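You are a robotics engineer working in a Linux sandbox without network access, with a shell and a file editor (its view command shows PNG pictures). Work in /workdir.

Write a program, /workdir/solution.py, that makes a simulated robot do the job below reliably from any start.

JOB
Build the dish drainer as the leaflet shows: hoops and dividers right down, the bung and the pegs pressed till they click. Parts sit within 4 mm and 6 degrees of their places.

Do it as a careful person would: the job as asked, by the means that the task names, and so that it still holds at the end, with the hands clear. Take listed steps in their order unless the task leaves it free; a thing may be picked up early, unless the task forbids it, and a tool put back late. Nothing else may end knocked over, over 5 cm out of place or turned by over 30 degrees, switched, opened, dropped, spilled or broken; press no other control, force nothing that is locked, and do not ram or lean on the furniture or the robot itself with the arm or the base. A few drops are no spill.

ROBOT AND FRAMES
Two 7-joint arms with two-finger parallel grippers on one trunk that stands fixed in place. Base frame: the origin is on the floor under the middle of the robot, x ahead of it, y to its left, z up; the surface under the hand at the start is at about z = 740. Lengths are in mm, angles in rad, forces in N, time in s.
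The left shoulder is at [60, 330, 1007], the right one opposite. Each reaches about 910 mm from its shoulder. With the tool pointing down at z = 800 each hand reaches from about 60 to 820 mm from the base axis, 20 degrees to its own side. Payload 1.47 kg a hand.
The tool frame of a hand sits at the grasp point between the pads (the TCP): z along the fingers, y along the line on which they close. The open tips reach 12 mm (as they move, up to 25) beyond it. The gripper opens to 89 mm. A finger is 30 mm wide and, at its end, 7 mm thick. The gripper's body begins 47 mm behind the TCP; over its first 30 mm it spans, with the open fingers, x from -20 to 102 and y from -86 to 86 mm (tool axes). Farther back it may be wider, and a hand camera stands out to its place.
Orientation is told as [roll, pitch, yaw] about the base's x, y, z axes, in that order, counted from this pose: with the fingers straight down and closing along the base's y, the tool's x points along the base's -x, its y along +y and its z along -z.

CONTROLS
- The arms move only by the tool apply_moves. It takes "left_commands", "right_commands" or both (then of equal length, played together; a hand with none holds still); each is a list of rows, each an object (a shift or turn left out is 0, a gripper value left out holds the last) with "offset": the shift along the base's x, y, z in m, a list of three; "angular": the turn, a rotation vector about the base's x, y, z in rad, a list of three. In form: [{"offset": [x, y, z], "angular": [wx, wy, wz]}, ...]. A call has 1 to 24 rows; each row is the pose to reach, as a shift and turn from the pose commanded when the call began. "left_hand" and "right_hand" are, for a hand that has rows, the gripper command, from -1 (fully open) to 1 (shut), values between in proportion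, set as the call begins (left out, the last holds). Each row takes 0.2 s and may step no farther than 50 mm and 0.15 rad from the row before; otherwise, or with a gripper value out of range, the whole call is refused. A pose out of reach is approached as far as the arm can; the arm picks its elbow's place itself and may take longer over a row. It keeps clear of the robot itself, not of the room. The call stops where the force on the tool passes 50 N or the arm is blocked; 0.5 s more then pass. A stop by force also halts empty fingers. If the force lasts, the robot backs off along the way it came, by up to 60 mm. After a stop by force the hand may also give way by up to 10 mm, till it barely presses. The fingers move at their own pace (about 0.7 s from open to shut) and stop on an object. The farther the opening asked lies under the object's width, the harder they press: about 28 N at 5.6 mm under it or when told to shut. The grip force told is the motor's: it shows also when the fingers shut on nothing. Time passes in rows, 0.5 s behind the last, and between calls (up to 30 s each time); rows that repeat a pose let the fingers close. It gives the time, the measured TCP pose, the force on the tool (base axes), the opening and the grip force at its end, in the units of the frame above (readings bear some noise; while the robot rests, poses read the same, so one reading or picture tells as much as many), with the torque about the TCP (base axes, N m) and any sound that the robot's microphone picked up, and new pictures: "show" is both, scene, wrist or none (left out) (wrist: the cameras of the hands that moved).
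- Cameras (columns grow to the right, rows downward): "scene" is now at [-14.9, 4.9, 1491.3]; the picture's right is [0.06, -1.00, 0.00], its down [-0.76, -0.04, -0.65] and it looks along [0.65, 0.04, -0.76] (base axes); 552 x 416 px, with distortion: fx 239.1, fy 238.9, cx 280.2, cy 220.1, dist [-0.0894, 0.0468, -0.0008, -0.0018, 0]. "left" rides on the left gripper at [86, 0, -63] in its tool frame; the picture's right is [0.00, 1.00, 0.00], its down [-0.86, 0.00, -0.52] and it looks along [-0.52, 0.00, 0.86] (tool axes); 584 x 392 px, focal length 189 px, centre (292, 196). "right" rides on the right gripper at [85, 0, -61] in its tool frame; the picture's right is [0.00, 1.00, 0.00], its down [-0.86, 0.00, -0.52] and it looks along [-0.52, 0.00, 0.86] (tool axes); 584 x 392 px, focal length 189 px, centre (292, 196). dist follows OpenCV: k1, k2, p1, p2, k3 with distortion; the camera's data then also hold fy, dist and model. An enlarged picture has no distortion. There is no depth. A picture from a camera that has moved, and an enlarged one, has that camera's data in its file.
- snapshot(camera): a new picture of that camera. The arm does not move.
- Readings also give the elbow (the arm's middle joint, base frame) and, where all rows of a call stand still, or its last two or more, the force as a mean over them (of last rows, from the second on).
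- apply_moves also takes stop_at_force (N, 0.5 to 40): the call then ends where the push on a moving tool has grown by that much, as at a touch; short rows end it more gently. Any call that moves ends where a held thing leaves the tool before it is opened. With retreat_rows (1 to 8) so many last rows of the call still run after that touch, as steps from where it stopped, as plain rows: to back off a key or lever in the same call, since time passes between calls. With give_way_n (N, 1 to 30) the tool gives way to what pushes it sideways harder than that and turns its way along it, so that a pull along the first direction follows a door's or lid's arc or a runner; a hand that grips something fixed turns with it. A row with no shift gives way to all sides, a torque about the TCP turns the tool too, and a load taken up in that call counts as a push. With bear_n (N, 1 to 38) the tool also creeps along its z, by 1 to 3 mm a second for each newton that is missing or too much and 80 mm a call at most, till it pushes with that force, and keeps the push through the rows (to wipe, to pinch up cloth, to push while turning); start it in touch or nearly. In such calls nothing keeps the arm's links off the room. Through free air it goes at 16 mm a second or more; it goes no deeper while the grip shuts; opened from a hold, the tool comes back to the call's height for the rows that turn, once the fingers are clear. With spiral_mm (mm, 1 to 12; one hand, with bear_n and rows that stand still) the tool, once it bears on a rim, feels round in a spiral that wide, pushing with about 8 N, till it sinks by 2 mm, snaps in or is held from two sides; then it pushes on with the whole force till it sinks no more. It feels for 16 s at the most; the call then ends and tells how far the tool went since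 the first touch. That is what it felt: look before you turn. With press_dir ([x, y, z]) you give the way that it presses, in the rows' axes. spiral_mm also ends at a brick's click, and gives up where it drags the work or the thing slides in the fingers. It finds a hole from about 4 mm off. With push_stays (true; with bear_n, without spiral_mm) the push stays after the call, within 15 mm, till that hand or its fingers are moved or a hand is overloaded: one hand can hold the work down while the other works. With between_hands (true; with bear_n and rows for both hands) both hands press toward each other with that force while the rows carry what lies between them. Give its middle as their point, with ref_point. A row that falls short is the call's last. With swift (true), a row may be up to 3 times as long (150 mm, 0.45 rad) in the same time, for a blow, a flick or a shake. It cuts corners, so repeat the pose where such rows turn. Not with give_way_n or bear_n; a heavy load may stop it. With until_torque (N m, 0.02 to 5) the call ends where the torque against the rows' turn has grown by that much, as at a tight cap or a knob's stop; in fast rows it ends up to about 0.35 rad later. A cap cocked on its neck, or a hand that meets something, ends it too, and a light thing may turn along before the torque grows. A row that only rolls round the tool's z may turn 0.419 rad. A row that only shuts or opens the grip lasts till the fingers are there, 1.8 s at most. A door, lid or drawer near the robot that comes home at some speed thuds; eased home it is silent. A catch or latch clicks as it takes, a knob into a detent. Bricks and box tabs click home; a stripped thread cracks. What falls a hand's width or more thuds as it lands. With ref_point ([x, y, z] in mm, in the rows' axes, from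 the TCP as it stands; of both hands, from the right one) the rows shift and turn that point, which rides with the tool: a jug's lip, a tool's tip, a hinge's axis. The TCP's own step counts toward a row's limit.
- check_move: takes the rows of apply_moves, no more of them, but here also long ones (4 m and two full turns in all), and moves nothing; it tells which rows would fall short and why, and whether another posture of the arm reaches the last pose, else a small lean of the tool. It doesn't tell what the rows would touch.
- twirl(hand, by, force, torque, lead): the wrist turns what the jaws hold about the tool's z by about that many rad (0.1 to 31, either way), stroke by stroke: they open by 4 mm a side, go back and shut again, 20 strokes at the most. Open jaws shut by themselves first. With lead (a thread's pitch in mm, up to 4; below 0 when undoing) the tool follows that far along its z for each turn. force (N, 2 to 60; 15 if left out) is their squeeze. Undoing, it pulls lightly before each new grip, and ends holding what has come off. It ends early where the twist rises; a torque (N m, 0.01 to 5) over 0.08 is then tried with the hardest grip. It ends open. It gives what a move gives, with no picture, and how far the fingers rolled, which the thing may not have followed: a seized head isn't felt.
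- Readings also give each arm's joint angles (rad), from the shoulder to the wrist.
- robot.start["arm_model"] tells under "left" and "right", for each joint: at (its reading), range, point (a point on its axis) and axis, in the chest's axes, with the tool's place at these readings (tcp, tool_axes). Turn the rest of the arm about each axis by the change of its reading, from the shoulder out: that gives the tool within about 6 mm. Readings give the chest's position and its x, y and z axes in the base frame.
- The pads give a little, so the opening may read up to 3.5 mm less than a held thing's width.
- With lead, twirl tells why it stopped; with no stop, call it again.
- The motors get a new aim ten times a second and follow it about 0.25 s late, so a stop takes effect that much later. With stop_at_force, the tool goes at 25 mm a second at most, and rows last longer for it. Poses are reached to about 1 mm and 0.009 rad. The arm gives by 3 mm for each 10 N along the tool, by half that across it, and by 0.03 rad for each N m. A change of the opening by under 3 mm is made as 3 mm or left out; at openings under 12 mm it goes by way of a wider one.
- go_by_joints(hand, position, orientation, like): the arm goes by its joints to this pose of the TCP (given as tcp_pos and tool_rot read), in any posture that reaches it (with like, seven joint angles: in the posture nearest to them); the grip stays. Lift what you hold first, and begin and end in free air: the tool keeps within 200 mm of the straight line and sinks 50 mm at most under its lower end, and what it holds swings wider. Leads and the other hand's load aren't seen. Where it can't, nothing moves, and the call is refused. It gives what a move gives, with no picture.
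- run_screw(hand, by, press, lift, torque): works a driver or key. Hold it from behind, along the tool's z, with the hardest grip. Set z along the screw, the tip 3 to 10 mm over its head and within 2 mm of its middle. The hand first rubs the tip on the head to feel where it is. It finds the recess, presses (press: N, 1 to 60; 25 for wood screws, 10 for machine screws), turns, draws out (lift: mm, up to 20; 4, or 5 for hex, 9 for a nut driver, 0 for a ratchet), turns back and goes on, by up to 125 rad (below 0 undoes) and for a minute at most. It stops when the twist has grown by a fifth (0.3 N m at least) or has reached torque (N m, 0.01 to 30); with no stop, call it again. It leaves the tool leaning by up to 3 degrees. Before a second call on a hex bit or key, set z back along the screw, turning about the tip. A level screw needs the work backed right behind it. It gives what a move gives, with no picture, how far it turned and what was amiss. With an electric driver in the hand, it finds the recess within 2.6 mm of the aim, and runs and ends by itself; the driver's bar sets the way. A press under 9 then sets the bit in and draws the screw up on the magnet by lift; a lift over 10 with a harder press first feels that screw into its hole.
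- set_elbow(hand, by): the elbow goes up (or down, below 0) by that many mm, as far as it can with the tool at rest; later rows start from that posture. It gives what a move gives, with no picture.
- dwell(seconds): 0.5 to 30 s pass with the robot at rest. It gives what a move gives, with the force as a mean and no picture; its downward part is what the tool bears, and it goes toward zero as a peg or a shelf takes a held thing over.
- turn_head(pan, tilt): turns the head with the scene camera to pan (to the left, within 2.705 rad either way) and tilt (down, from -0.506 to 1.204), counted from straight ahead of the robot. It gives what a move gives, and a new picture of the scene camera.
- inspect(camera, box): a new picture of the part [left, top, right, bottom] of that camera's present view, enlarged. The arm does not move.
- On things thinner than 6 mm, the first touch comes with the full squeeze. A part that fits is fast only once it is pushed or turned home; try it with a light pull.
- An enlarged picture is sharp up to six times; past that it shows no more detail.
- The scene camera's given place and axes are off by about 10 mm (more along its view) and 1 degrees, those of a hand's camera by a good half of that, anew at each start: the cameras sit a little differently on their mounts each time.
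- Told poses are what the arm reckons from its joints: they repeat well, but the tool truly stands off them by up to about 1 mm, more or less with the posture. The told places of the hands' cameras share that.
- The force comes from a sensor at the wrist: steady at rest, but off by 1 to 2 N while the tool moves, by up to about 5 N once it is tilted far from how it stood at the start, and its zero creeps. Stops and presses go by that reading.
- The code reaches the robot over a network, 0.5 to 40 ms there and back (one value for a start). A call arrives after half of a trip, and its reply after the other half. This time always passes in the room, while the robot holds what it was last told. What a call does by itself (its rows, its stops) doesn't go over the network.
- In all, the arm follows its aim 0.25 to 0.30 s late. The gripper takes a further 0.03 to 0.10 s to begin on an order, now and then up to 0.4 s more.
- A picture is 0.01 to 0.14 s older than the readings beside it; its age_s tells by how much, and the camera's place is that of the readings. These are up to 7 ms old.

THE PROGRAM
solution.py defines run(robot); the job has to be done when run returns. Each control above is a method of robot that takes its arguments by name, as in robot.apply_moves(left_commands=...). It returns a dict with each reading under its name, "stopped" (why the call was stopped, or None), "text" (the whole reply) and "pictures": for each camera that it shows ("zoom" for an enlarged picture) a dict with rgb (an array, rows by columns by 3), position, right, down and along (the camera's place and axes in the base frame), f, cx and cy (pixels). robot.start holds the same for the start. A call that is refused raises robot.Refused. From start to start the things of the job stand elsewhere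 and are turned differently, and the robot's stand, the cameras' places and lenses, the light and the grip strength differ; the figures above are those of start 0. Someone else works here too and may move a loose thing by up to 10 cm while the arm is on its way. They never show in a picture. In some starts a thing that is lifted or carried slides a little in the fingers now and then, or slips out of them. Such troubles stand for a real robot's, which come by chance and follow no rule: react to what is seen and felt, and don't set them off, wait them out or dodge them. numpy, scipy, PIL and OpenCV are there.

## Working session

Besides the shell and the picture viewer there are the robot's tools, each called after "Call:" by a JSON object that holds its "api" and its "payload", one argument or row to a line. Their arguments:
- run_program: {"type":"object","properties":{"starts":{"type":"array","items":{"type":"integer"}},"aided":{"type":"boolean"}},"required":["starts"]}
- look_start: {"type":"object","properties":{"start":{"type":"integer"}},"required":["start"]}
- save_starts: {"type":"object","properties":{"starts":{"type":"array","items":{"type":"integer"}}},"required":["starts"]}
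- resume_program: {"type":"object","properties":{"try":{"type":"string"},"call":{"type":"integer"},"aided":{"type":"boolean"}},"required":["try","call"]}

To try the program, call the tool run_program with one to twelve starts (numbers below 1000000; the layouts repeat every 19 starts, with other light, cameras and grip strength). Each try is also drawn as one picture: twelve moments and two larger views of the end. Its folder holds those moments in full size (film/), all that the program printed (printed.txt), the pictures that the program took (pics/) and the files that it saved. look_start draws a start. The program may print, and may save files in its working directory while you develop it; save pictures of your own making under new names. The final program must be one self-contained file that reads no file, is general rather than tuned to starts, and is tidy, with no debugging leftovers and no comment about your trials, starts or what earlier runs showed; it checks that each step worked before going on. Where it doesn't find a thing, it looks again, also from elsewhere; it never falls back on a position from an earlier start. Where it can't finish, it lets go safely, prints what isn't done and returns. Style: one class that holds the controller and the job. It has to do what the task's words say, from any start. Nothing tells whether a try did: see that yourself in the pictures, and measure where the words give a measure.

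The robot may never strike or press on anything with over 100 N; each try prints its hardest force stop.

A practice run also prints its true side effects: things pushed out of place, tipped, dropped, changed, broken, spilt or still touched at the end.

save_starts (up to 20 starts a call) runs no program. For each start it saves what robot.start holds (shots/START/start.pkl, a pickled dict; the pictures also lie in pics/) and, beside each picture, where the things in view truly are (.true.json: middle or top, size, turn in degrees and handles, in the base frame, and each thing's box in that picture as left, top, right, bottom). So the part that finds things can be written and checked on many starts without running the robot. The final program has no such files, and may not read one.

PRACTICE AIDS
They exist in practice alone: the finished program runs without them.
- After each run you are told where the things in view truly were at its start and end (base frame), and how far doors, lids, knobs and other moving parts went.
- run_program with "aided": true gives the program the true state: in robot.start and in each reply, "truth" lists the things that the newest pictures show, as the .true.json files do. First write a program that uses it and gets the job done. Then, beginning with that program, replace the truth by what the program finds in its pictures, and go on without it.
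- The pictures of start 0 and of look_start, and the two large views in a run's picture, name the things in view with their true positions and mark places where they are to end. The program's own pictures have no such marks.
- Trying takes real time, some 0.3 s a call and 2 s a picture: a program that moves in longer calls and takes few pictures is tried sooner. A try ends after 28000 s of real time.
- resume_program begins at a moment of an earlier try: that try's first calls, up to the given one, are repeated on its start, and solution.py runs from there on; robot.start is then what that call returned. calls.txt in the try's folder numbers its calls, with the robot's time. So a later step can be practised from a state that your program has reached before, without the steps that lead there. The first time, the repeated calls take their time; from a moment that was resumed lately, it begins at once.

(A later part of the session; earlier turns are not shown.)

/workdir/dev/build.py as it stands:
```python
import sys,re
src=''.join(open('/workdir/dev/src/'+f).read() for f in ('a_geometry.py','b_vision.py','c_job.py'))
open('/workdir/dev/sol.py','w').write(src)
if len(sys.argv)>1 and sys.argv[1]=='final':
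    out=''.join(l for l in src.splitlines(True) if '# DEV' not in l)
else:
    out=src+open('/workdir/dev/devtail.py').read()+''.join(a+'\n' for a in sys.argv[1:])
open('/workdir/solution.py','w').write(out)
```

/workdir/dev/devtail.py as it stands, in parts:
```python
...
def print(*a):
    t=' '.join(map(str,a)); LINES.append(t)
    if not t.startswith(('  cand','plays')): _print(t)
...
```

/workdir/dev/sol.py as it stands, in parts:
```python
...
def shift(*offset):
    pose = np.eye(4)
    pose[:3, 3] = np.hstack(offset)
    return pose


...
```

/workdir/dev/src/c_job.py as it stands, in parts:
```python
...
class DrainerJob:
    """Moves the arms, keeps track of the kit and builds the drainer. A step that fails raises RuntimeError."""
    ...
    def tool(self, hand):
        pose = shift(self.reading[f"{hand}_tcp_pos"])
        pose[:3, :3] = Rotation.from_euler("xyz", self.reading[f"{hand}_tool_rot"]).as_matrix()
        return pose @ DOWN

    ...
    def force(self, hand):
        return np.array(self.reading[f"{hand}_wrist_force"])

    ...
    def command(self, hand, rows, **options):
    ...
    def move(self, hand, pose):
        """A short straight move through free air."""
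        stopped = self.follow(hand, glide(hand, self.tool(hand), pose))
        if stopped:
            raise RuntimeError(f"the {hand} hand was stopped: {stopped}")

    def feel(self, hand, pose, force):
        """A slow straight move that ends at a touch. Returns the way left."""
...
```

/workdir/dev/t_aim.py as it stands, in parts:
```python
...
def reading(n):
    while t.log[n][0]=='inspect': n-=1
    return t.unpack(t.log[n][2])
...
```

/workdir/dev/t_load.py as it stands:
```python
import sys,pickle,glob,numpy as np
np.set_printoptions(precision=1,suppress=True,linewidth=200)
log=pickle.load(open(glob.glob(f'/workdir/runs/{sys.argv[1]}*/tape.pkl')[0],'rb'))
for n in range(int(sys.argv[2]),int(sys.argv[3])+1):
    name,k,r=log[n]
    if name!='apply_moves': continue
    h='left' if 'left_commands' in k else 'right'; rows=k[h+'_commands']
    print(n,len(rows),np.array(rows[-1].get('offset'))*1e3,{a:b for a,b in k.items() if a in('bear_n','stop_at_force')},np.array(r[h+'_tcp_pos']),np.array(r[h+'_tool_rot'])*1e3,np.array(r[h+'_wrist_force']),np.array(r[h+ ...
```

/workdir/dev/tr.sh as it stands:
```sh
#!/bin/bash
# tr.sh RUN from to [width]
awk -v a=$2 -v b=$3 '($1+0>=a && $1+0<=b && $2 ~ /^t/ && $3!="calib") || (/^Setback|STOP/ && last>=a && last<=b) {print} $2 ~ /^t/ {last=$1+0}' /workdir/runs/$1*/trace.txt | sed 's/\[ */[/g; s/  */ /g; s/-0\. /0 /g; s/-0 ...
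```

View /tmp/m.png

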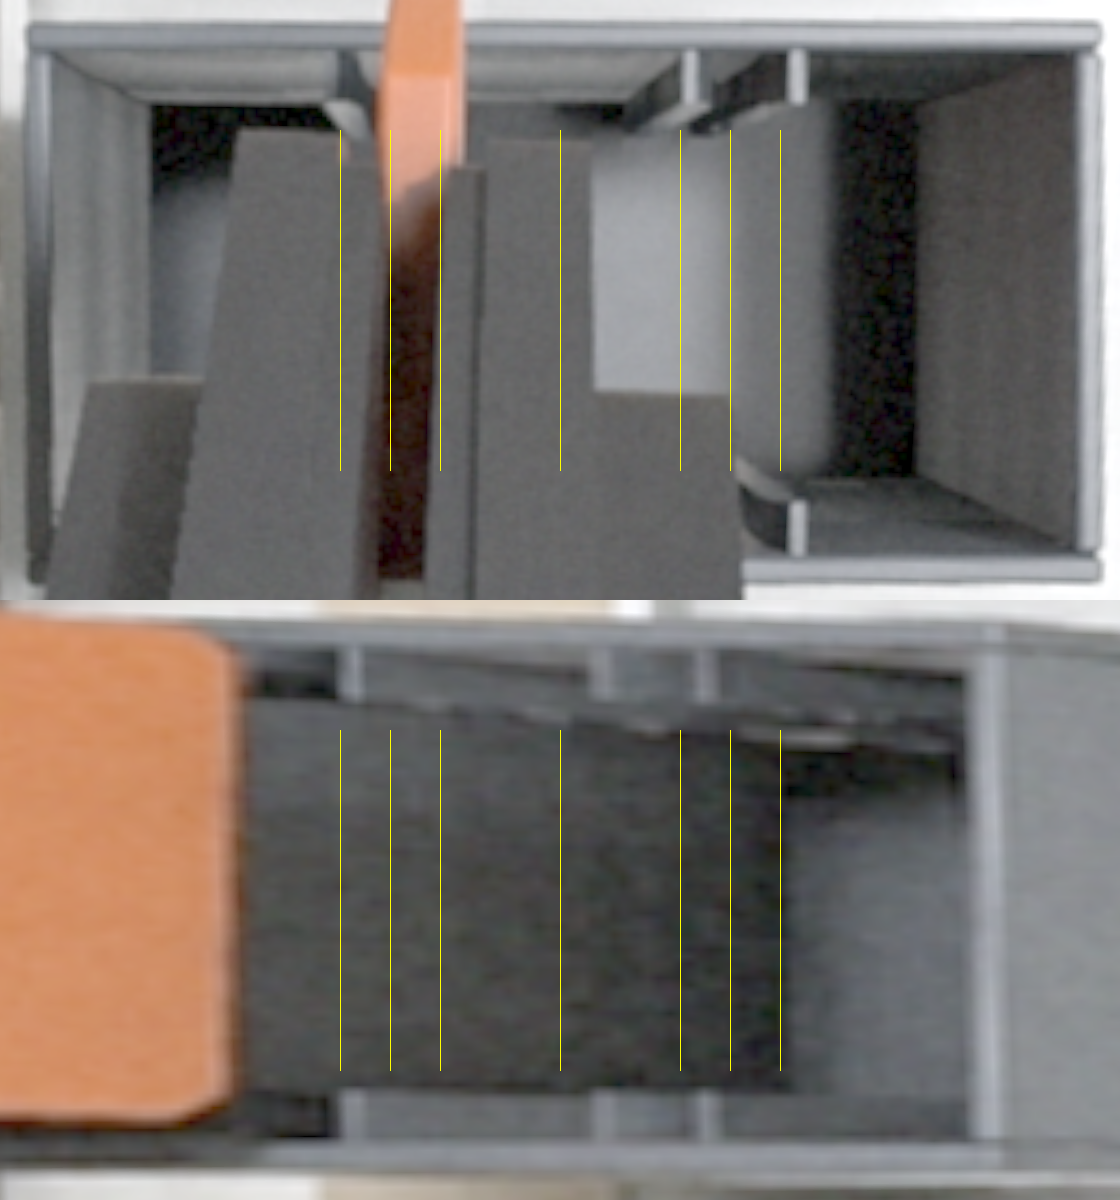

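```bash
cd /workdir/dev && python3 t_load.py 016_start39 224 245 | cut -c1-170; cat > x_div.py <<'EOF'
def run(robot):
    job=DrainerJob.__new__(DrainerJob); job.robot=robot; job.held=None; job.clicked=False; job.reading=robot.dwell(seconds=0.5); h='left'
    top=job.tool(h); ims=[]
    def pic():
        im=robot.inspect(camera=h,box=[232,150,352,230])['pictures']['zoom']['rgb']; ims.append((255*(im[...,::-1]/255.)**.6).astype('u1'))
    for dx in (0,-1,-2,-3,-4,-5,-3):
        job.move(h,shift(dx,0,0)@top); job.command(h,[{'offset':(((shift(dx,0,0)@top-job.tool(h))[:3,3])/1000).tolist()}])
        p=job.tool(h)[:3,3]
        job.feel(h,shift(0,0,-28)@job.tool(h),5.0)
        print(dx,p,job.tool(h)[:3,3],job.force(h),job.reading['left_wrist_torque'])
        pic()
        job.feel(h,shift(Z*(top[2,3]-job.tool(h)[2,3]))@job.tool(h),15.0)
    cv2.imwrite('probe.png',np.vstack([np.hstack(ims[k:k+3]) for k in (0,3)]))
EOF
python3 build.py "$(cat x_div.py)"; sed -n 222,226p ../runs/016_start39/calls.txt | cut -c1-120
```

```text
224 1 [ 3.9 -0.7 -6.5] {} [743.4  -5.2 966.1] [   0.  772. 1569.] [ 0.1  0.2 -0.4] [-0.04, -0.01, -0.01]  
225 17 [  0.    0.  -83.9] {'stop_at_force': 5.0} [743.3  -4.9 953.1] [  -2.  771. 1567.] [-0.1  0.6  0.3] [-0.08, -0.03, -0.02] he force on the tool changed  
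226 8 [0. 0. 0.] {'bear_n': 12.0} [743.1  -5.3 952.7] [  -3.  768. 1567.] [-1.8  1.3 10.8] [-0.07, -0.05, -0.02]  
227 8 [0. 0. 0.] {'bear_n': 2.0} [743.2  -5.3 952.7] [   9.  768. 1572.] [ 0.1 -0.2  2.6] [-0.24, -0.07, -0.06]  
228 5 [ 0.   0.  20.1] {'stop_at_force': 15.0} [742.6  -4.9 971.4] [  14.  761. 1578.] [ 0.1  0.9 -0.5] [-0.14, 0.0, -0.02]  
231 1 [-0.8  0.5 -5.2] {} [741.9  -4.2 966. ] [  14.  770. 1569.] [ 0.4  0.5 -0.4] [-0.06, 0.03, -0.04]  
232 17 [  0.    0.  -83.4] {'stop_at_force': 5.0} [742.1  -4.9 953.3] [  12.  770. 1569.] [0.1 0.2 0.6] [-0.05, -0.04, -0.01] he force on the tool changed  
233 8 [0. 0. 0.] {'bear_n': 12.0} [741.4  -4.9 952.5] [   0.  771. 1560.] [-1.7  0.6 11.4] [-0.06, 0.05, -0.02]  
234 8 [0. 0. 0.] {'bear_n': 12.0} [741.3  -5.  952.2] [   4.  771. 1562.] [-1.8  0.9 11.4] [-0.06, -0.01, -0.06]  
235 8 [0. 0. 0.] {'bear_n': 2.0} [741.   -4.7 952.1] [   9.  770. 1565.] [-0.1  0.7  2.5] [-0.04, 0.02, -0.06]  
236 5 [ 0.  0. 21.] {'stop_at_force': 15.0} [739.8  -4.7 971. ] [  14.  770. 1569.] [ 0.3  0.2 -0.3] [-0.02, 0.02, -0.03]  
239 1 [ 0.2 -0.3 -4.6] {} [740.5  -4.5 966.4] [  26.  769. 1569.] [ 0.3  0.9 -0.4] [-0.1, 0.01, -0.03]  
240 1 [-0.7 -0.2 -0. ] {} [740.5  -4.3 966.2] [  26.  769. 1569.] [ 0.3  0.9 -0.3] [-0.1, 0.02, -0.02]  
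241 1 [-0.7 -0.4 -0. ] {} [739.2  -5.6 966.4] [  24.  770. 1569.] [ 0.2  0.6 -0.6] [-0.09, 0.02, -0.02]  
242 17 [  0.    0.  -83.5] {'stop_at_force': 5.0} [739.6  -5.1 953.1] [  27.  770. 1573.] [-0.2  0.6  0.3] [-0.01, 0.05, 0.05] he force on the tool changed  
243 8 [0. 0. 0.] {'bear_n': 12.0} [738.9  -5.2 952.5] [  19.  770. 1562.] [-2.   1.7 11.3] [-0.03, 0.1, 0.08]  
244 8 [0. 0. 0.] {'bear_n': 2.0} [738.5  -5.  952. ] [  21.  771. 1564.] [-0.9  0.1  2.8] [-0.06, -0.08, 0.07]  
245 5 [ 0.   0.  21.3] {'stop_at_force': 15.0} [738.3  -4.1 971.9] [  24.  770. 1564.] [ 0.6  0.3 -0.3] [-0.03, 0.05, -0.06]  
222 328.6 s inspect
223 328.6 s inspect
224 332.7 s apply_moves
225 334.3 s apply_moves
226 336.5 s apply_moves
```

Call:
{"api": "resume_program", "payload": {
  "try": "016_start39",
  "call": 224
}}

```text
start 39: the program ran to its end; ended at 366 s after 36 calls; force stops 0; side effects: wj dr wall1 is still touched; picture: runs/018_start39/film.png
truly, at the start (base frame, mm): drainer base middle [679.0, 78.0, 769.0], turned -89.0 degrees; plate hoop middle [757.0, 283.0, 802.0], turned -89.0 degrees; plate hoop middle [756.0, 326.0, 802.0], turned -89.0 degrees; plate hoop middle [756.0, 369.0, 802.0], turned -89.0 degrees; plate hoop middle [756.0, 412.0, 802.0], turned -89.0 degrees; plate hoop middle [755.0, 455.0, 802.0], turned -89.0 degrees; flatware caddy middle [829.0, -231.0, 792.0], turned 49.0 degrees; caddy divider middle [602.0, 307.0, 800.0], turned -89.0 degrees; caddy divider middle [601.0, 387.0, 800.0], turned -89.0 degrees; glass peg middle [591.0, -123.0, 803.0], turned -89.0 degrees; glass peg middle [591.0, -181.0, 803.0], turned -89.0 degrees; glass peg middle [592.0, -239.0, 803.0], turned -89.0 degrees; glass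 peg middle [593.0, -297.0, 803.0], turned -89.0 degrees; drain bung middle [695.0, -236.0, 767.0], turned 96.0 degrees; beige kit board middle [689.0, 78.0, 758.0], turned -89.0 degrees
truly, at the end (base frame, mm): drainer base middle [679.0, 77.0, 769.0], turned -90.0 degrees; plate hoop middle [720.0, 60.0, 808.0], turned -90.0 degrees; plate hoop middle [720.0, 94.0, 808.0], turned -90.0 degrees; plate hoop middle [720.0, 128.0, 808.0], turned -89.0 degrees; plate hoop middle [719.0, 162.0, 808.0], turned -90.0 degrees; plate hoop middle [719.0, 196.0, 808.0], turned -90.0 degrees; flatware caddy middle [725.0, -23.0, 820.0], turned 90.0 degrees; caddy divider middle [548.0, 347.0, 754.0], turned -142.0 degrees; caddy divider middle [739.0, -24.0, 907.0], turned -90.0 degrees; glass peg middle [591.0, -123.0, 803.0], turned -89.0 degrees; glass peg middle [591.0, -181.0, 803.0], turned -89.0 degrees; glass peg middle [592.0, -239.0, 803.0], turned -89.0 degrees; glass peg middle [593.0, -297.0, 803.0], turned -89.0 degrees; drain bung middle [610.0, -45.0, 779.0], turned 125.0 degrees; beige kit board middle [689.0, 78.0, 758.0], turned -89.0 degrees; dish drainer leaflet middle [997.0, 90.0, 873.0], turned -90.0 degrees
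0 [743.3  -5.4 966.4] [743.5  -5.  953. ] [-0.1  0.8  0.2] [-0.1, -0.06, 0.01]
-1 [742.2  -5.6 966.9] [742.5  -5.  952.9] [0.  0.2 0.6] [0.01, -0.02, -0.03]
-2 [741.2  -5.7 967.6] [740.8  -5.1 952.3] [0.  0.5 0.1] [-0.04, -0.04, 0.0]
-3 [739.8  -6.1 967.4] [739.9  -5.4 952.1] [0.4 0.7 0.7] [0.02, 0.03, -0.07]
-4 [739.8  -5.4 967.3] [739.9  -5.3 951.9] [0.1 0.5 0.5] [0.03, -0.03, 0.0]
-5 [738.7  -5.1 966.5] [738.8  -4.6 951.6] [0.4 0.3 0.2] [-0.03, -0.02, -0.04]
-3 [739.8  -6.  967.4] [740.2  -5.4 952.2] [-0.3  0.7  0.5] [-0.02, -0.03, 0.01]
```

View /workdir/runs/018_start39/probe.png

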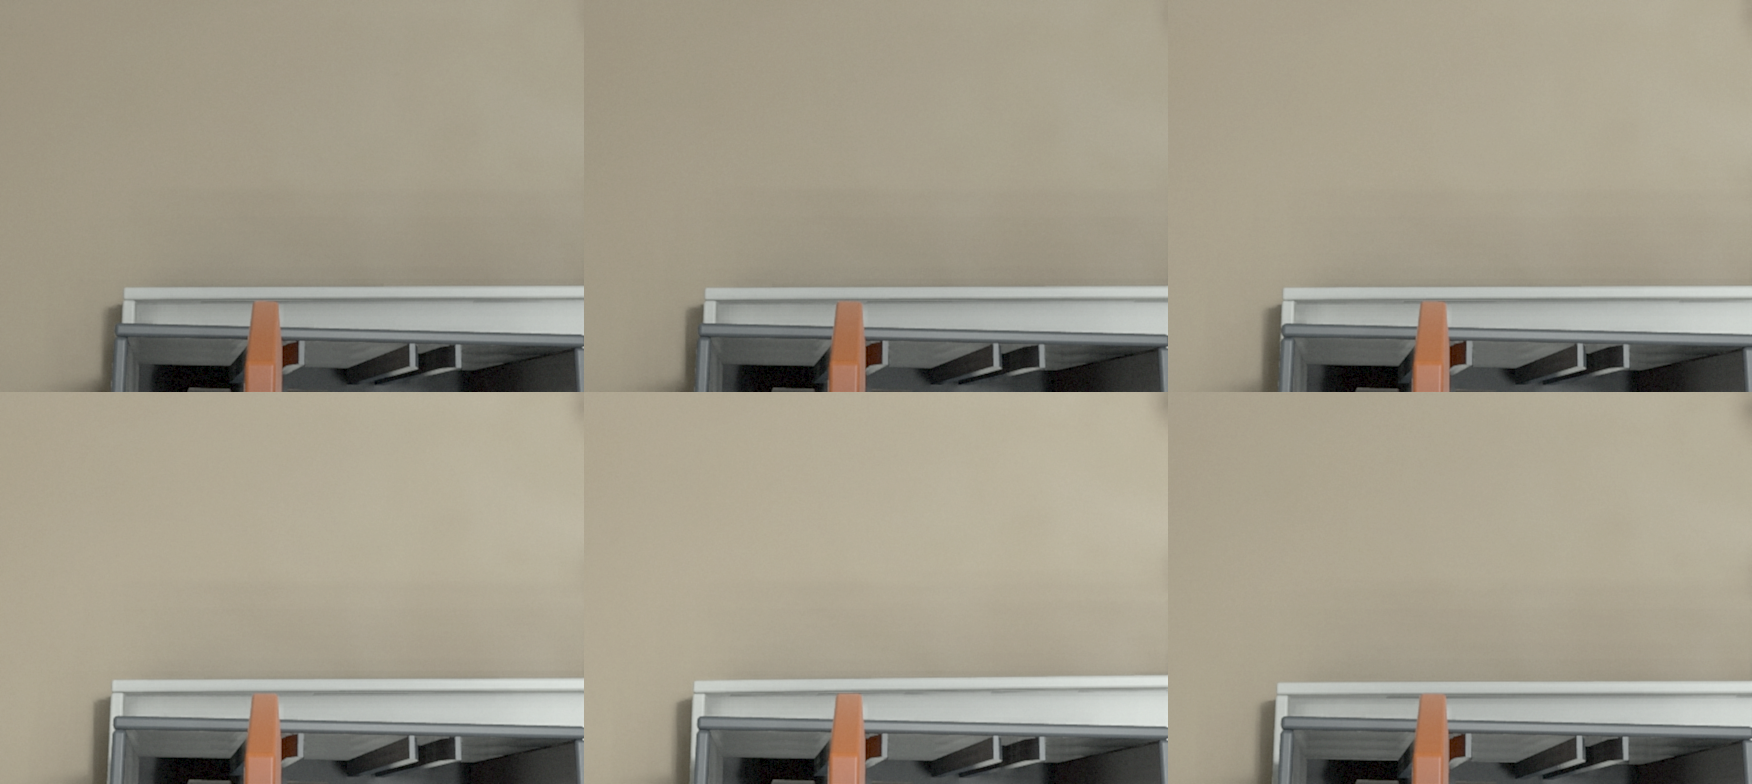

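```bash
cd /workdir/dev && ./tr.sh 016_start39 170 222 | cut -c1-200
```

```text
170 t255 check l:hoo 146/154 l:bas 31/31 s:hoo 152/155 s:bas 131/131 miss [0.5 0.3 -0.1] [0.1 -0.2 -0.2]
170 t255 plan caddy right tilt 30 cost 37 q4 [0.93, 1.52] q7 [1.2 0.9]
177 t266 look r:cad 197/214 s:cad 129/147 at [827.7 -229.8 789.6] d [-3. 2.2 -0.8] lean [-0.8 0.7]
180 t271 grip p [823.5 -225.7 824.9] F [-0.1 0.3 -0.2] gap 55.2 g 28.2 
185 t277 aim r:cad 114/119 r:bas 2/5 s:cad 89/98 s:bas 130/130 [-0.9 -0.7 0. ][0 0 0] [-1.1 0.3 0. ] miss [-4.8 0.7 7.4] [0 -6.1 0. ]
186 t281 line miss [-0.4 0.1 0 ] [0. 0. 0.]
187 t283 down h 0.3 p [719.6 -22.4 858.6] F [-0.9 -0.3 2.5] gap 54.8 g 27.2 
188 t285 press p [719.8 -21.4 857.6] F [-1.4 0. 11.4] gap 54.8 g 27.4 
189 t287 press p [718.5 -21.7 858.9] F [-1. 0.4 2.9] gap 54.8 g 27.7 
189 t287 down h 0.6 p [718.5 -21.7 858.9] F [-1. 0.4 2.9] gap 54.8 g 27.7 
193 t290 check r:cad 149/206 r:bas 16/16 s:cad 66/70 s:bas 130/130 miss [-0.9 -1.4 -0.3] [0 0 -0.2]
193 t290 plan divider left tilt 44 cost 68 q4 [1.73, 0.89] q7 [-2.3 -1.6]
199 t299 look l:div 39/43 s:div 79/79 at [603.3 307.9 800.3] d [1.2 1. 0 ] lean [-0.5 -0.1]
202 t303 grip p [602.2 325.6 858.8] F [0.2 0. -0.2] gap 4.0 g 25.7 
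 STOP 205 stopped in row 4 (left hand): the held thing left the tool
Setback: the left hand was stopped: stopped in row 4 (left hand): the held thing left the tool
210 t311 survey base [678.5 77.2 774.8] -89.7 n5
210 t311 plan divider left tilt 44 cost 66 q4 [1.6, 0.9] q7 [-2.3 -1.6]
215 t317 look l:div 36/43 s:div 83/84 at [602.6 387.5 800.7] d [1.4 0.8 -0.1] lean [-0.4 -0.1]
218 t321 grip p [601.8 405.5 859.4] F [0.4 0.5 0. ] gap 4.0 g 25.3 
```

```bash
cd /workdir/dev && cat > x_div.py <<'EOF'
def run(robot):
    job=DrainerJob.__new__(DrainerJob); job.robot=robot; job.held=None; job.clicked=False; job.reading=robot.dwell(seconds=0.5); h='left'
    top=job.tool(h); ims=[]
    def pic(tag):
        r=robot.inspect(camera='scene',box=[270,165,335,215]); im=r['pictures']['zoom']['rgb']; ims.append((255*(im[...,::-1]/255.)**.6).astype('u1'))
        T=r['truth']; T=T['things'] if isinstance(T,dict) else T
        print(tag,job.tool(h)[:3,3],job.force(h),[(t['name'][:7],t['centre'],t['yaw'],t['tilt'],t['foot_top_z']) for t in T if 'caddy' in t['name'] and t['centre'][1]<100])
    pic('hover')
    for dy in (0,1.5,3):
        job.move(h,shift(-1.5,dy,0)@top); job.command(h,[{'offset':(((shift(-1.5,dy,0)@top-job.tool(h))[:3,3])/1000).tolist()}])
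        job.feel(h,shift(0,0,-28)@job.tool(h),5.0); pic(dy)
        job.feel(h,shift(Z*(top[2,3]+6-job.tool(h)[2,3]))@job.tool(h),15.0)
    cv2.imwrite('probe.png',np.vstack([np.hstack(ims[k:k+2]) for k in (0,2)]))
EOF
python3 build.py "$(cat x_div.py)"
```

```text
(no output)
```

Call:
{"api": "resume_program", "payload": {
  "try": "016_start39",
  "call": 224,
  "aided": true
}}

```text
start 39: the program ran to its end; ended at 348 s after 17 calls; force stops 0; side effects: wj dr wall1 is still touched; picture: runs/019_start39/film.png
truly, at the start (base frame, mm): drainer base middle [679.0, 78.0, 769.0], turned -89.0 degrees; plate hoop middle [757.0, 283.0, 802.0], turned -89.0 degrees; plate hoop middle [756.0, 326.0, 802.0], turned -89.0 degrees; plate hoop middle [756.0, 369.0, 802.0], turned -89.0 degrees; plate hoop middle [756.0, 412.0, 802.0], turned -89.0 degrees; plate hoop middle [755.0, 455.0, 802.0], turned -89.0 degrees; flatware caddy middle [829.0, -231.0, 792.0], turned 49.0 degrees; caddy divider middle [602.0, 307.0, 800.0], turned -89.0 degrees; caddy divider middle [601.0, 387.0, 800.0], turned -89.0 degrees; glass peg middle [591.0, -123.0, 803.0], turned -89.0 degrees; glass peg middle [591.0, -181.0, 803.0], turned -89.0 degrees; glass peg middle [592.0, -239.0, 803.0], turned -89.0 degrees; glass peg middle [593.0, -297.0, 803.0], turned -89.0 degrees; drain bung middle [695.0, -236.0, 767.0], turned 96.0 degrees; beige kit board middle [689.0, 78.0, 758.0], turned -89.0 degrees
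truly, at the end (base frame, mm): drainer base middle [679.0, 77.0, 769.0], turned -90.0 degrees; plate hoop middle [720.0, 60.0, 808.0], turned -90.0 degrees; plate hoop middle [720.0, 94.0, 808.0], turned -90.0 degrees; plate hoop middle [720.0, 128.0, 808.0], turned -89.0 degrees; plate hoop middle [719.0, 162.0, 808.0], turned -90.0 degrees; plate hoop middle [719.0, 196.0, 808.0], turned -90.0 degrees; flatware caddy middle [727.0, -22.0, 820.0], turned 90.0 degrees; caddy divider middle [548.0, 347.0, 754.0], turned -142.0 degrees; caddy divider middle [741.0, -21.0, 912.0], turned -90.0 degrees; glass peg middle [591.0, -123.0, 803.0], turned -89.0 degrees; glass peg middle [591.0, -181.0, 803.0], turned -89.0 degrees; glass peg middle [592.0, -239.0, 803.0], turned -89.0 degrees; glass peg middle [593.0, -297.0, 803.0], turned -89.0 degrees; drain bung middle [610.0, -45.0, 779.0], turned 125.0 degrees; beige kit board middle [689.0, 78.0, 758.0], turned -89.0 degrees; dish drainer leaflet middle [997.0, 90.0, 873.0], turned -90.0 degrees
hover [743.3  -5.4 966.5] [ 0.2  0.4 -0.2] [('flatwar', [729.0, -23.0, 820.0], 90.0, 7, [774.0, 867.0]), ('caddy d', [742.0, -24.0, 907.0], -90.0, 0, [859.0, 955.0])]
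0 [742.2  -4.9 952.8] [0.3 0.3 0. ] [('flatwar', [727.0, -23.0, 820.0], 90.0, 7, [774.0, 867.0]), ('caddy d', [741.0, -23.0, 893.0], -90.0, 0, [845.0, 941.0])]
1.5 [741.4  -3.9 952.5] [0.1 0.1 0.2] [('flatwar', [726.0, -23.0, 820.0], 90.0, 7, [774.0, 866.0]), ('caddy d', [740.0, -22.0, 893.0], -90.0, 0, [845.0, 941.0])]
3 [741.8  -2.9 952.7] [0.4 0.3 0.3] [('flatwar', [727.0, -22.0, 820.0], 90.0, 7, [774.0, 867.0]), ('caddy d', [741.0, -21.0, 893.0], -90.0, 0, [845.0, 941.0])]
```

```bash
cd /workdir/dev && wc -l src/*.py && cat src/a_geometry.py
```

```text
  275 src/a_geometry.py
  334 src/b_vision.py
 1073 src/c_job.py
 1682 total
"""Builds the dish drainer in the leaflet's order: bung, hoops, caddy, dividers, pegs.

Parts are found by fitting their outlines to the pictures. Poses are 4 x 4 matrices in mm. A part's frame
sits in the middle of its foot, z up and x across its flat side; the base's frame sits on its deck.
"""
from itertools import product
from types import SimpleNamespace as Item

import cv2
import numpy as np
from scipy.spatial.transform import Rotation

X, Y, Z = np.eye(3)
SIDE = {"left": 1, "right": -1}
OTHER = {"left": "right", "right": "left"}
TABLE_LEVEL = 740.0
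DOWN = np.diag([-1.0, 1.0, -1.0, 1.0])


# ---------------------------------------------------------------- poses

def shift(*offset):
    pose = np.eye(4)
    pose[:3, 3] = np.hstack(offset)
    return pose


def turn(vector):
    pose = np.eye(4)
    pose[:3, :3] = cv2.Rodrigues(np.asarray(vector, float))[0]
    return pose


def turn_between(start, end):
    return Rotation.from_matrix(end[:3, :3] @ start[:3, :3].T).as_rotvec()


def apply(pose, points):
    return points @ pose[:3, :3].T + pose[:3, 3]


def inverse(pose):
    return np.linalg.inv(pose)


def norm(vectors):
    return np.linalg.norm(vectors, axis=-1)


def unit(vectors):
    return vectors / (norm(vectors)[..., None] + 1e-9)


def dot(a, b):
    return (a * b).sum(-1)


def wrap(angle):
    return (angle + np.pi) % (2 * np.pi) - np.pi


def ramp(value, low, high):
    return np.clip((value - low) / (high - low), 0, 1)


def swing(start, end):
    """The shortest turn, as a vector, that takes one direction to another."""
    axis = np.cross(start, end)
    return unit(axis) * np.arctan2(norm(axis), start @ end)


def frame_of(y_axis, z_axis):
    pose = np.eye(4)
    pose[:3, :3] = np.c_[np.cross(y_axis, z_axis), y_axis, z_axis]
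    return pose


def slant(pose):
    """How far a tool leans from pointing straight down."""
    return np.arccos(np.clip(-pose[2, 2], -1, 1))


def tool_pose(position, heading, tilt=0.0):
    """Fingers down and leaning toward the heading by tilt; the camera is on the heading's side."""
    return shift(position) @ turn(Z * (heading + np.pi)) @ DOWN @ turn(Y * tilt)


def among(item, items):
    return any(item is other for other in items)


def without(items, *left_out):
    return [item for item in items if not among(item, left_out)]


# ---------------------------------------------------------------- shapes

def ring(radius, height=0.0):
    angles = np.linspace(0, 2 * np.pi, 24, endpoint=False)
    return np.c_[radius * np.cos(angles), radius * np.sin(angles), np.full(24, height)]


def lathe(*profile):
    return np.concatenate([ring(radius, height) for radius, height in profile])


def box(x, y, z):
    """Low and high corner; a single number is a half width."""
    return np.array([span if np.ndim(span) else (-span, span) for span in (x, y, z)], float).T


def corners(bounds):
    return np.array(list(product(*bounds.T)))


def skin(boxes, step=7.0):
    """Points on the faces of boxes."""
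    points = []
    for low, high in boxes:
        axes = [np.linspace(a, b, int((b - a) / step) + 2) for a, b in zip(low, high)]
        grid = np.stack(np.meshgrid(*axes), -1).reshape(-1, 3)
        points.append(grid[((grid == low) | (grid == high)).any(1)])
    return np.concatenate(points)


def hoop_solids():
    bend = [apply(shift(0, 20, 67.3) @ turn(X * angle), ring(5.9) + 25 * Y) for angle in np.linspace(0, np.pi / 2, 5)]
    half = [lathe((3.5, 0), (5.9, 4)) + 45 * Y] + bend
    rings = half + [points * (1, -1, 1) for points in half[::-1]]
    return [np.r_[a, b] for a, b in zip(rings, rings[1:])]


def shape(colour, solids, boxes, marks=(), **more):
    """Convex solids give the outline, marks are dark openings, boxes stand in for the bulk."""
    bulk = np.array(boxes)
    middle = (bulk[:, 0].min(0) + bulk[:, 1].max(0)) / 2
    return Item(colour=colour, solids=solids, marks=list(marks), boxes=bulk, skin=skin(bulk), middle=middle, **more)


HOOP_PLACES = [(-118 + 34 * k, 42) for k in range(5)]
PEG_PLACES = [(-118 + 64 * k, -70) for k in range(4)]
DRAIN_PLACE = (122, -70)
BASE_HEIGHT = 22.0
BOARD_HEIGHT = 12.0

SHAPES = {
    "base": shape(
        "dark",
        [ring(6.25) + (x, y + side, 0) for x, y in HOOP_PLACES for side in (-45, 45)]
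        + [lathe((4.15, 0), (4.15, 12)) + (x, y, 0) for x, y in PEG_PLACES] + [ring(9.15) + (*DRAIN_PLACE, 0)],
        [box(150, 110, (-BASE_HEIGHT, 0)), box((67, 133), (-16, 100), (0, 13))]
        + [box(x, 110, (0, 7)) for x in ((-150, -146), (146, 150))]
        + [box(150, y, (0, 7)) for y in ((-110, -106), (106, 110))]),
    "bung": shape(
        "dark", [lathe((8, 0), (9, 1.5), (9, 10)), lathe((15, 10), (15, 14)), lathe((8, 14), (8, 28), (6, 30))],
        [box(14, 14, (0, 14)), box(8, 8, (14, 30))], round=True, height=30),
    "hoop": shape(
        "teal", hoop_solids(),
        [box(6, (-51, -39), (0, 78)), box(6, (39, 51), (0, 78)), box(6, 46, (78, 98))], round=False, height=98),
    "caddy": shape(
        "dark", [corners(box(27.2, 52.1, (0, 80)))], [box(27.2, 52.1, (0, 80))],
        marks=[corners(box(24.7, 49.6, (80, 80)))], round=False, height=80),
    "divider": shape(
        "orange", [np.r_[corners(box(2, 23.5, (0, 76))), corners(box(2, 13, (76, 96)))]],
        [box(2, 23.5, (0, 84)), box(2, 18, (84, 96))], round=False, height=96),
    "peg": shape(
        "yellow", [lathe((9.7, 0), (9.7, 11.3), (7.4, 20.8)), lathe((7.4, 20.8), (7.4, 97.5), (4, 103))],
        [box(9.5, 9.5, (0, 18)), box(7.4, 7.4, (18, 103))], round=True, height=103),
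    "rack": shape(None, [], [box(22, (-58, -32), (0, 24)), box(22, (32, 58), (0, 24))]),
    "holder": shape(None, [], [box(7, 29, (0, 16))]),
    "leaflet": shape(None, [], [box((0, 4), 230, (0, 290))]),
    "board": shape(None, [], [box(165, 420, (0, BOARD_HEIGHT))]),
    "table": shape(None, [], [box((-400, 370), 600, (-10, 0))]),
}


def thing(kind, pose, stray=False):
    """A stray part is one that has left the place where the kit had it."""
    return Item(kind=kind, shape=SHAPES[kind], pose=pose, stray=stray)


def middle_of(part):
    return apply(part.pose, part.shape.middle)


def foot_level(part):
    return apply(part.pose, np.concatenate(part.shape.solids))[:, 2].min()


def bulk_of(things):
    return np.concatenate([apply(each.pose, each.shape.skin) for each in things])


# ---------------------------------------------------------------- arm and gripper

def shoulder(hand):
    return np.array([60.0, 330.0 * SIDE[hand], 1007.0])


def joint_angles(hand, poses):
    """Elbow-up joint angles for tool poses, and by how much (rad) each stays within comfortable limits."""
    poses = np.reshape(poses, (-1, 4, 4))
    tool_x, tool_z = poses[:, :3, 0], poses[:, :3, 2]
    flange = poses[:, :3, 3] - 247 * tool_z - shoulder(hand)
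    upper, fore = np.hypot(52.5, 293), np.hypot(77.5, 342.5)
    crank = -unit(flange - dot(flange, tool_z)[:, None] * tool_z)
    for _ in range(20):
        wrist = flange + 76 * crank
        out = unit(wrist * (1, 1, 0))
        bend = np.arccos(np.clip((dot(wrist, wrist) - upper ** 2 - fore ** 2) / (2 * upper * fore), -1, 1))
        lean = np.arctan2(dot(wrist, out), wrist[:, 2]) - np.arctan2(fore * np.sin(bend), upper + fore * np.cos(bend))
        q2, q4 = lean - 0.1773, bend + 0.3998
        forearm = out * np.sin(q2 + q4)[:, None] + Z * np.cos(q2 + q4)[:, None]
        change = -unit(forearm - dot(forearm, tool_z)[:, None] * tool_z) - crank
        crank = unit(crank + 0.7 * change)
    across = np.cross(Z, out)
    q1 = np.arctan2(out[:, 1], out[:, 0])
    q5 = np.arctan2(dot(tool_z, across), dot(tool_z, np.cross(across, forearm)))
    q6 = np.arccos(np.clip(dot(forearm, tool_z), -1, 1))
    q7 = np.arctan2(-dot(tool_x, np.cross(tool_z, crank)), -dot(tool_x, crank))
    side = -SIDE[hand]
    angles = np.c_[side * q1, q2, 0 * q1, q4, side * q5, q6, side * q7]
    ease = np.min([q4 - 0.72, 2.95 - q4, 2.0 - abs(q5), q6 - 0.25, 2.85 - abs(q7)], axis=0)
    return angles, np.where(norm(change) < 0.01, ease, -1.0)


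def finger_reach(gap):
    """How far the fingertips stand out beyond the tool point."""
    return np.sqrt(55 ** 2 - (gap / 2 - 9) ** 2) - 30.5


def gripper_boxes(gap):
    """The four boxes of the fingers, then those of the linkage, the body and the camera."""
    tip, half = finger_reach(gap), gap / 2
    sided = [(15, (half, half + 6.5), (tip - 17, tip)), (15, (half, half + 11.5), (tip - 38, tip - 17)),
             (17, (half, half + 20), (tip - 50, tip - 38)), (18, (max(half - 15, 0), max(half + 38, 50)), (-62, tip - 50))]
    boxes = [box(x, sorted(side * np.array(y)), z) for x, y, z in sided for side in (-1, 1)]
    return np.array(boxes + [box(28, 52, (-75, -47)), box(40, 52, (-250, -75)), box((-62, -38), 22, (-150, -65)),
                             box((70, 110), 20, (-90, -47)), box((28, 90), 10, (-105, -75))])


def clearance(pose, boxes, points):
    """The least distance from boxes at a pose to any of the points."""
    local = apply(inverse(pose), points)
    local = local[((local > boxes[:, 0].min(0) - 40) & (local < boxes[:, 1].max(0) + 40)).all(1)][:, None]
    outside = np.maximum(np.maximum(boxes[:, 0] - local, local - boxes[:, 1]), 0)
    return norm(outside).min(initial=40.0)


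def room_among(things, points):
    return min(clearance(each.pose, each.shape.boxes, points) for each in things)


def lowest(pose, boxes):
    up = pose[2, :3]
    return pose[2, 3] + np.minimum(boxes[:, 0] * up, boxes[:, 1] * up).sum(1).min()


def glide(hand, start, end):
    """Poses one row apart on a straight line, eased at both ends, turning the way the wrist can."""
    def split(pose):
        lean = swing(-Z, pose[:3, 2])
        camera = turn(-lean)[:3, :3] @ pose[:3, 0]
        out = pose[:3, 3] - 247 * pose[:3, 2] - shoulder(hand)
        bearing = np.arctan2(out[1], out[0])
        return np.r_[pose[:3, 3], lean, bearing + wrap(np.arctan2(camera[1], camera[0]) - bearing)]

    a, b = split(start), split(end)
    change = b - a
    rows = int(max(norm(change[:3]) / 42, (norm(change[3:6]) + abs(change[6])) / 0.125)) + 1
    speed = np.convolve(np.ones(rows), np.ones(3 if rows > 1 else 1))
    states = a + np.outer(np.cumsum(speed) / speed.sum(), change)
    return [shift(state[:3]) @ turn(state[3:6]) @ tool_pose(0 * Z, state[6]) for state in states]
```

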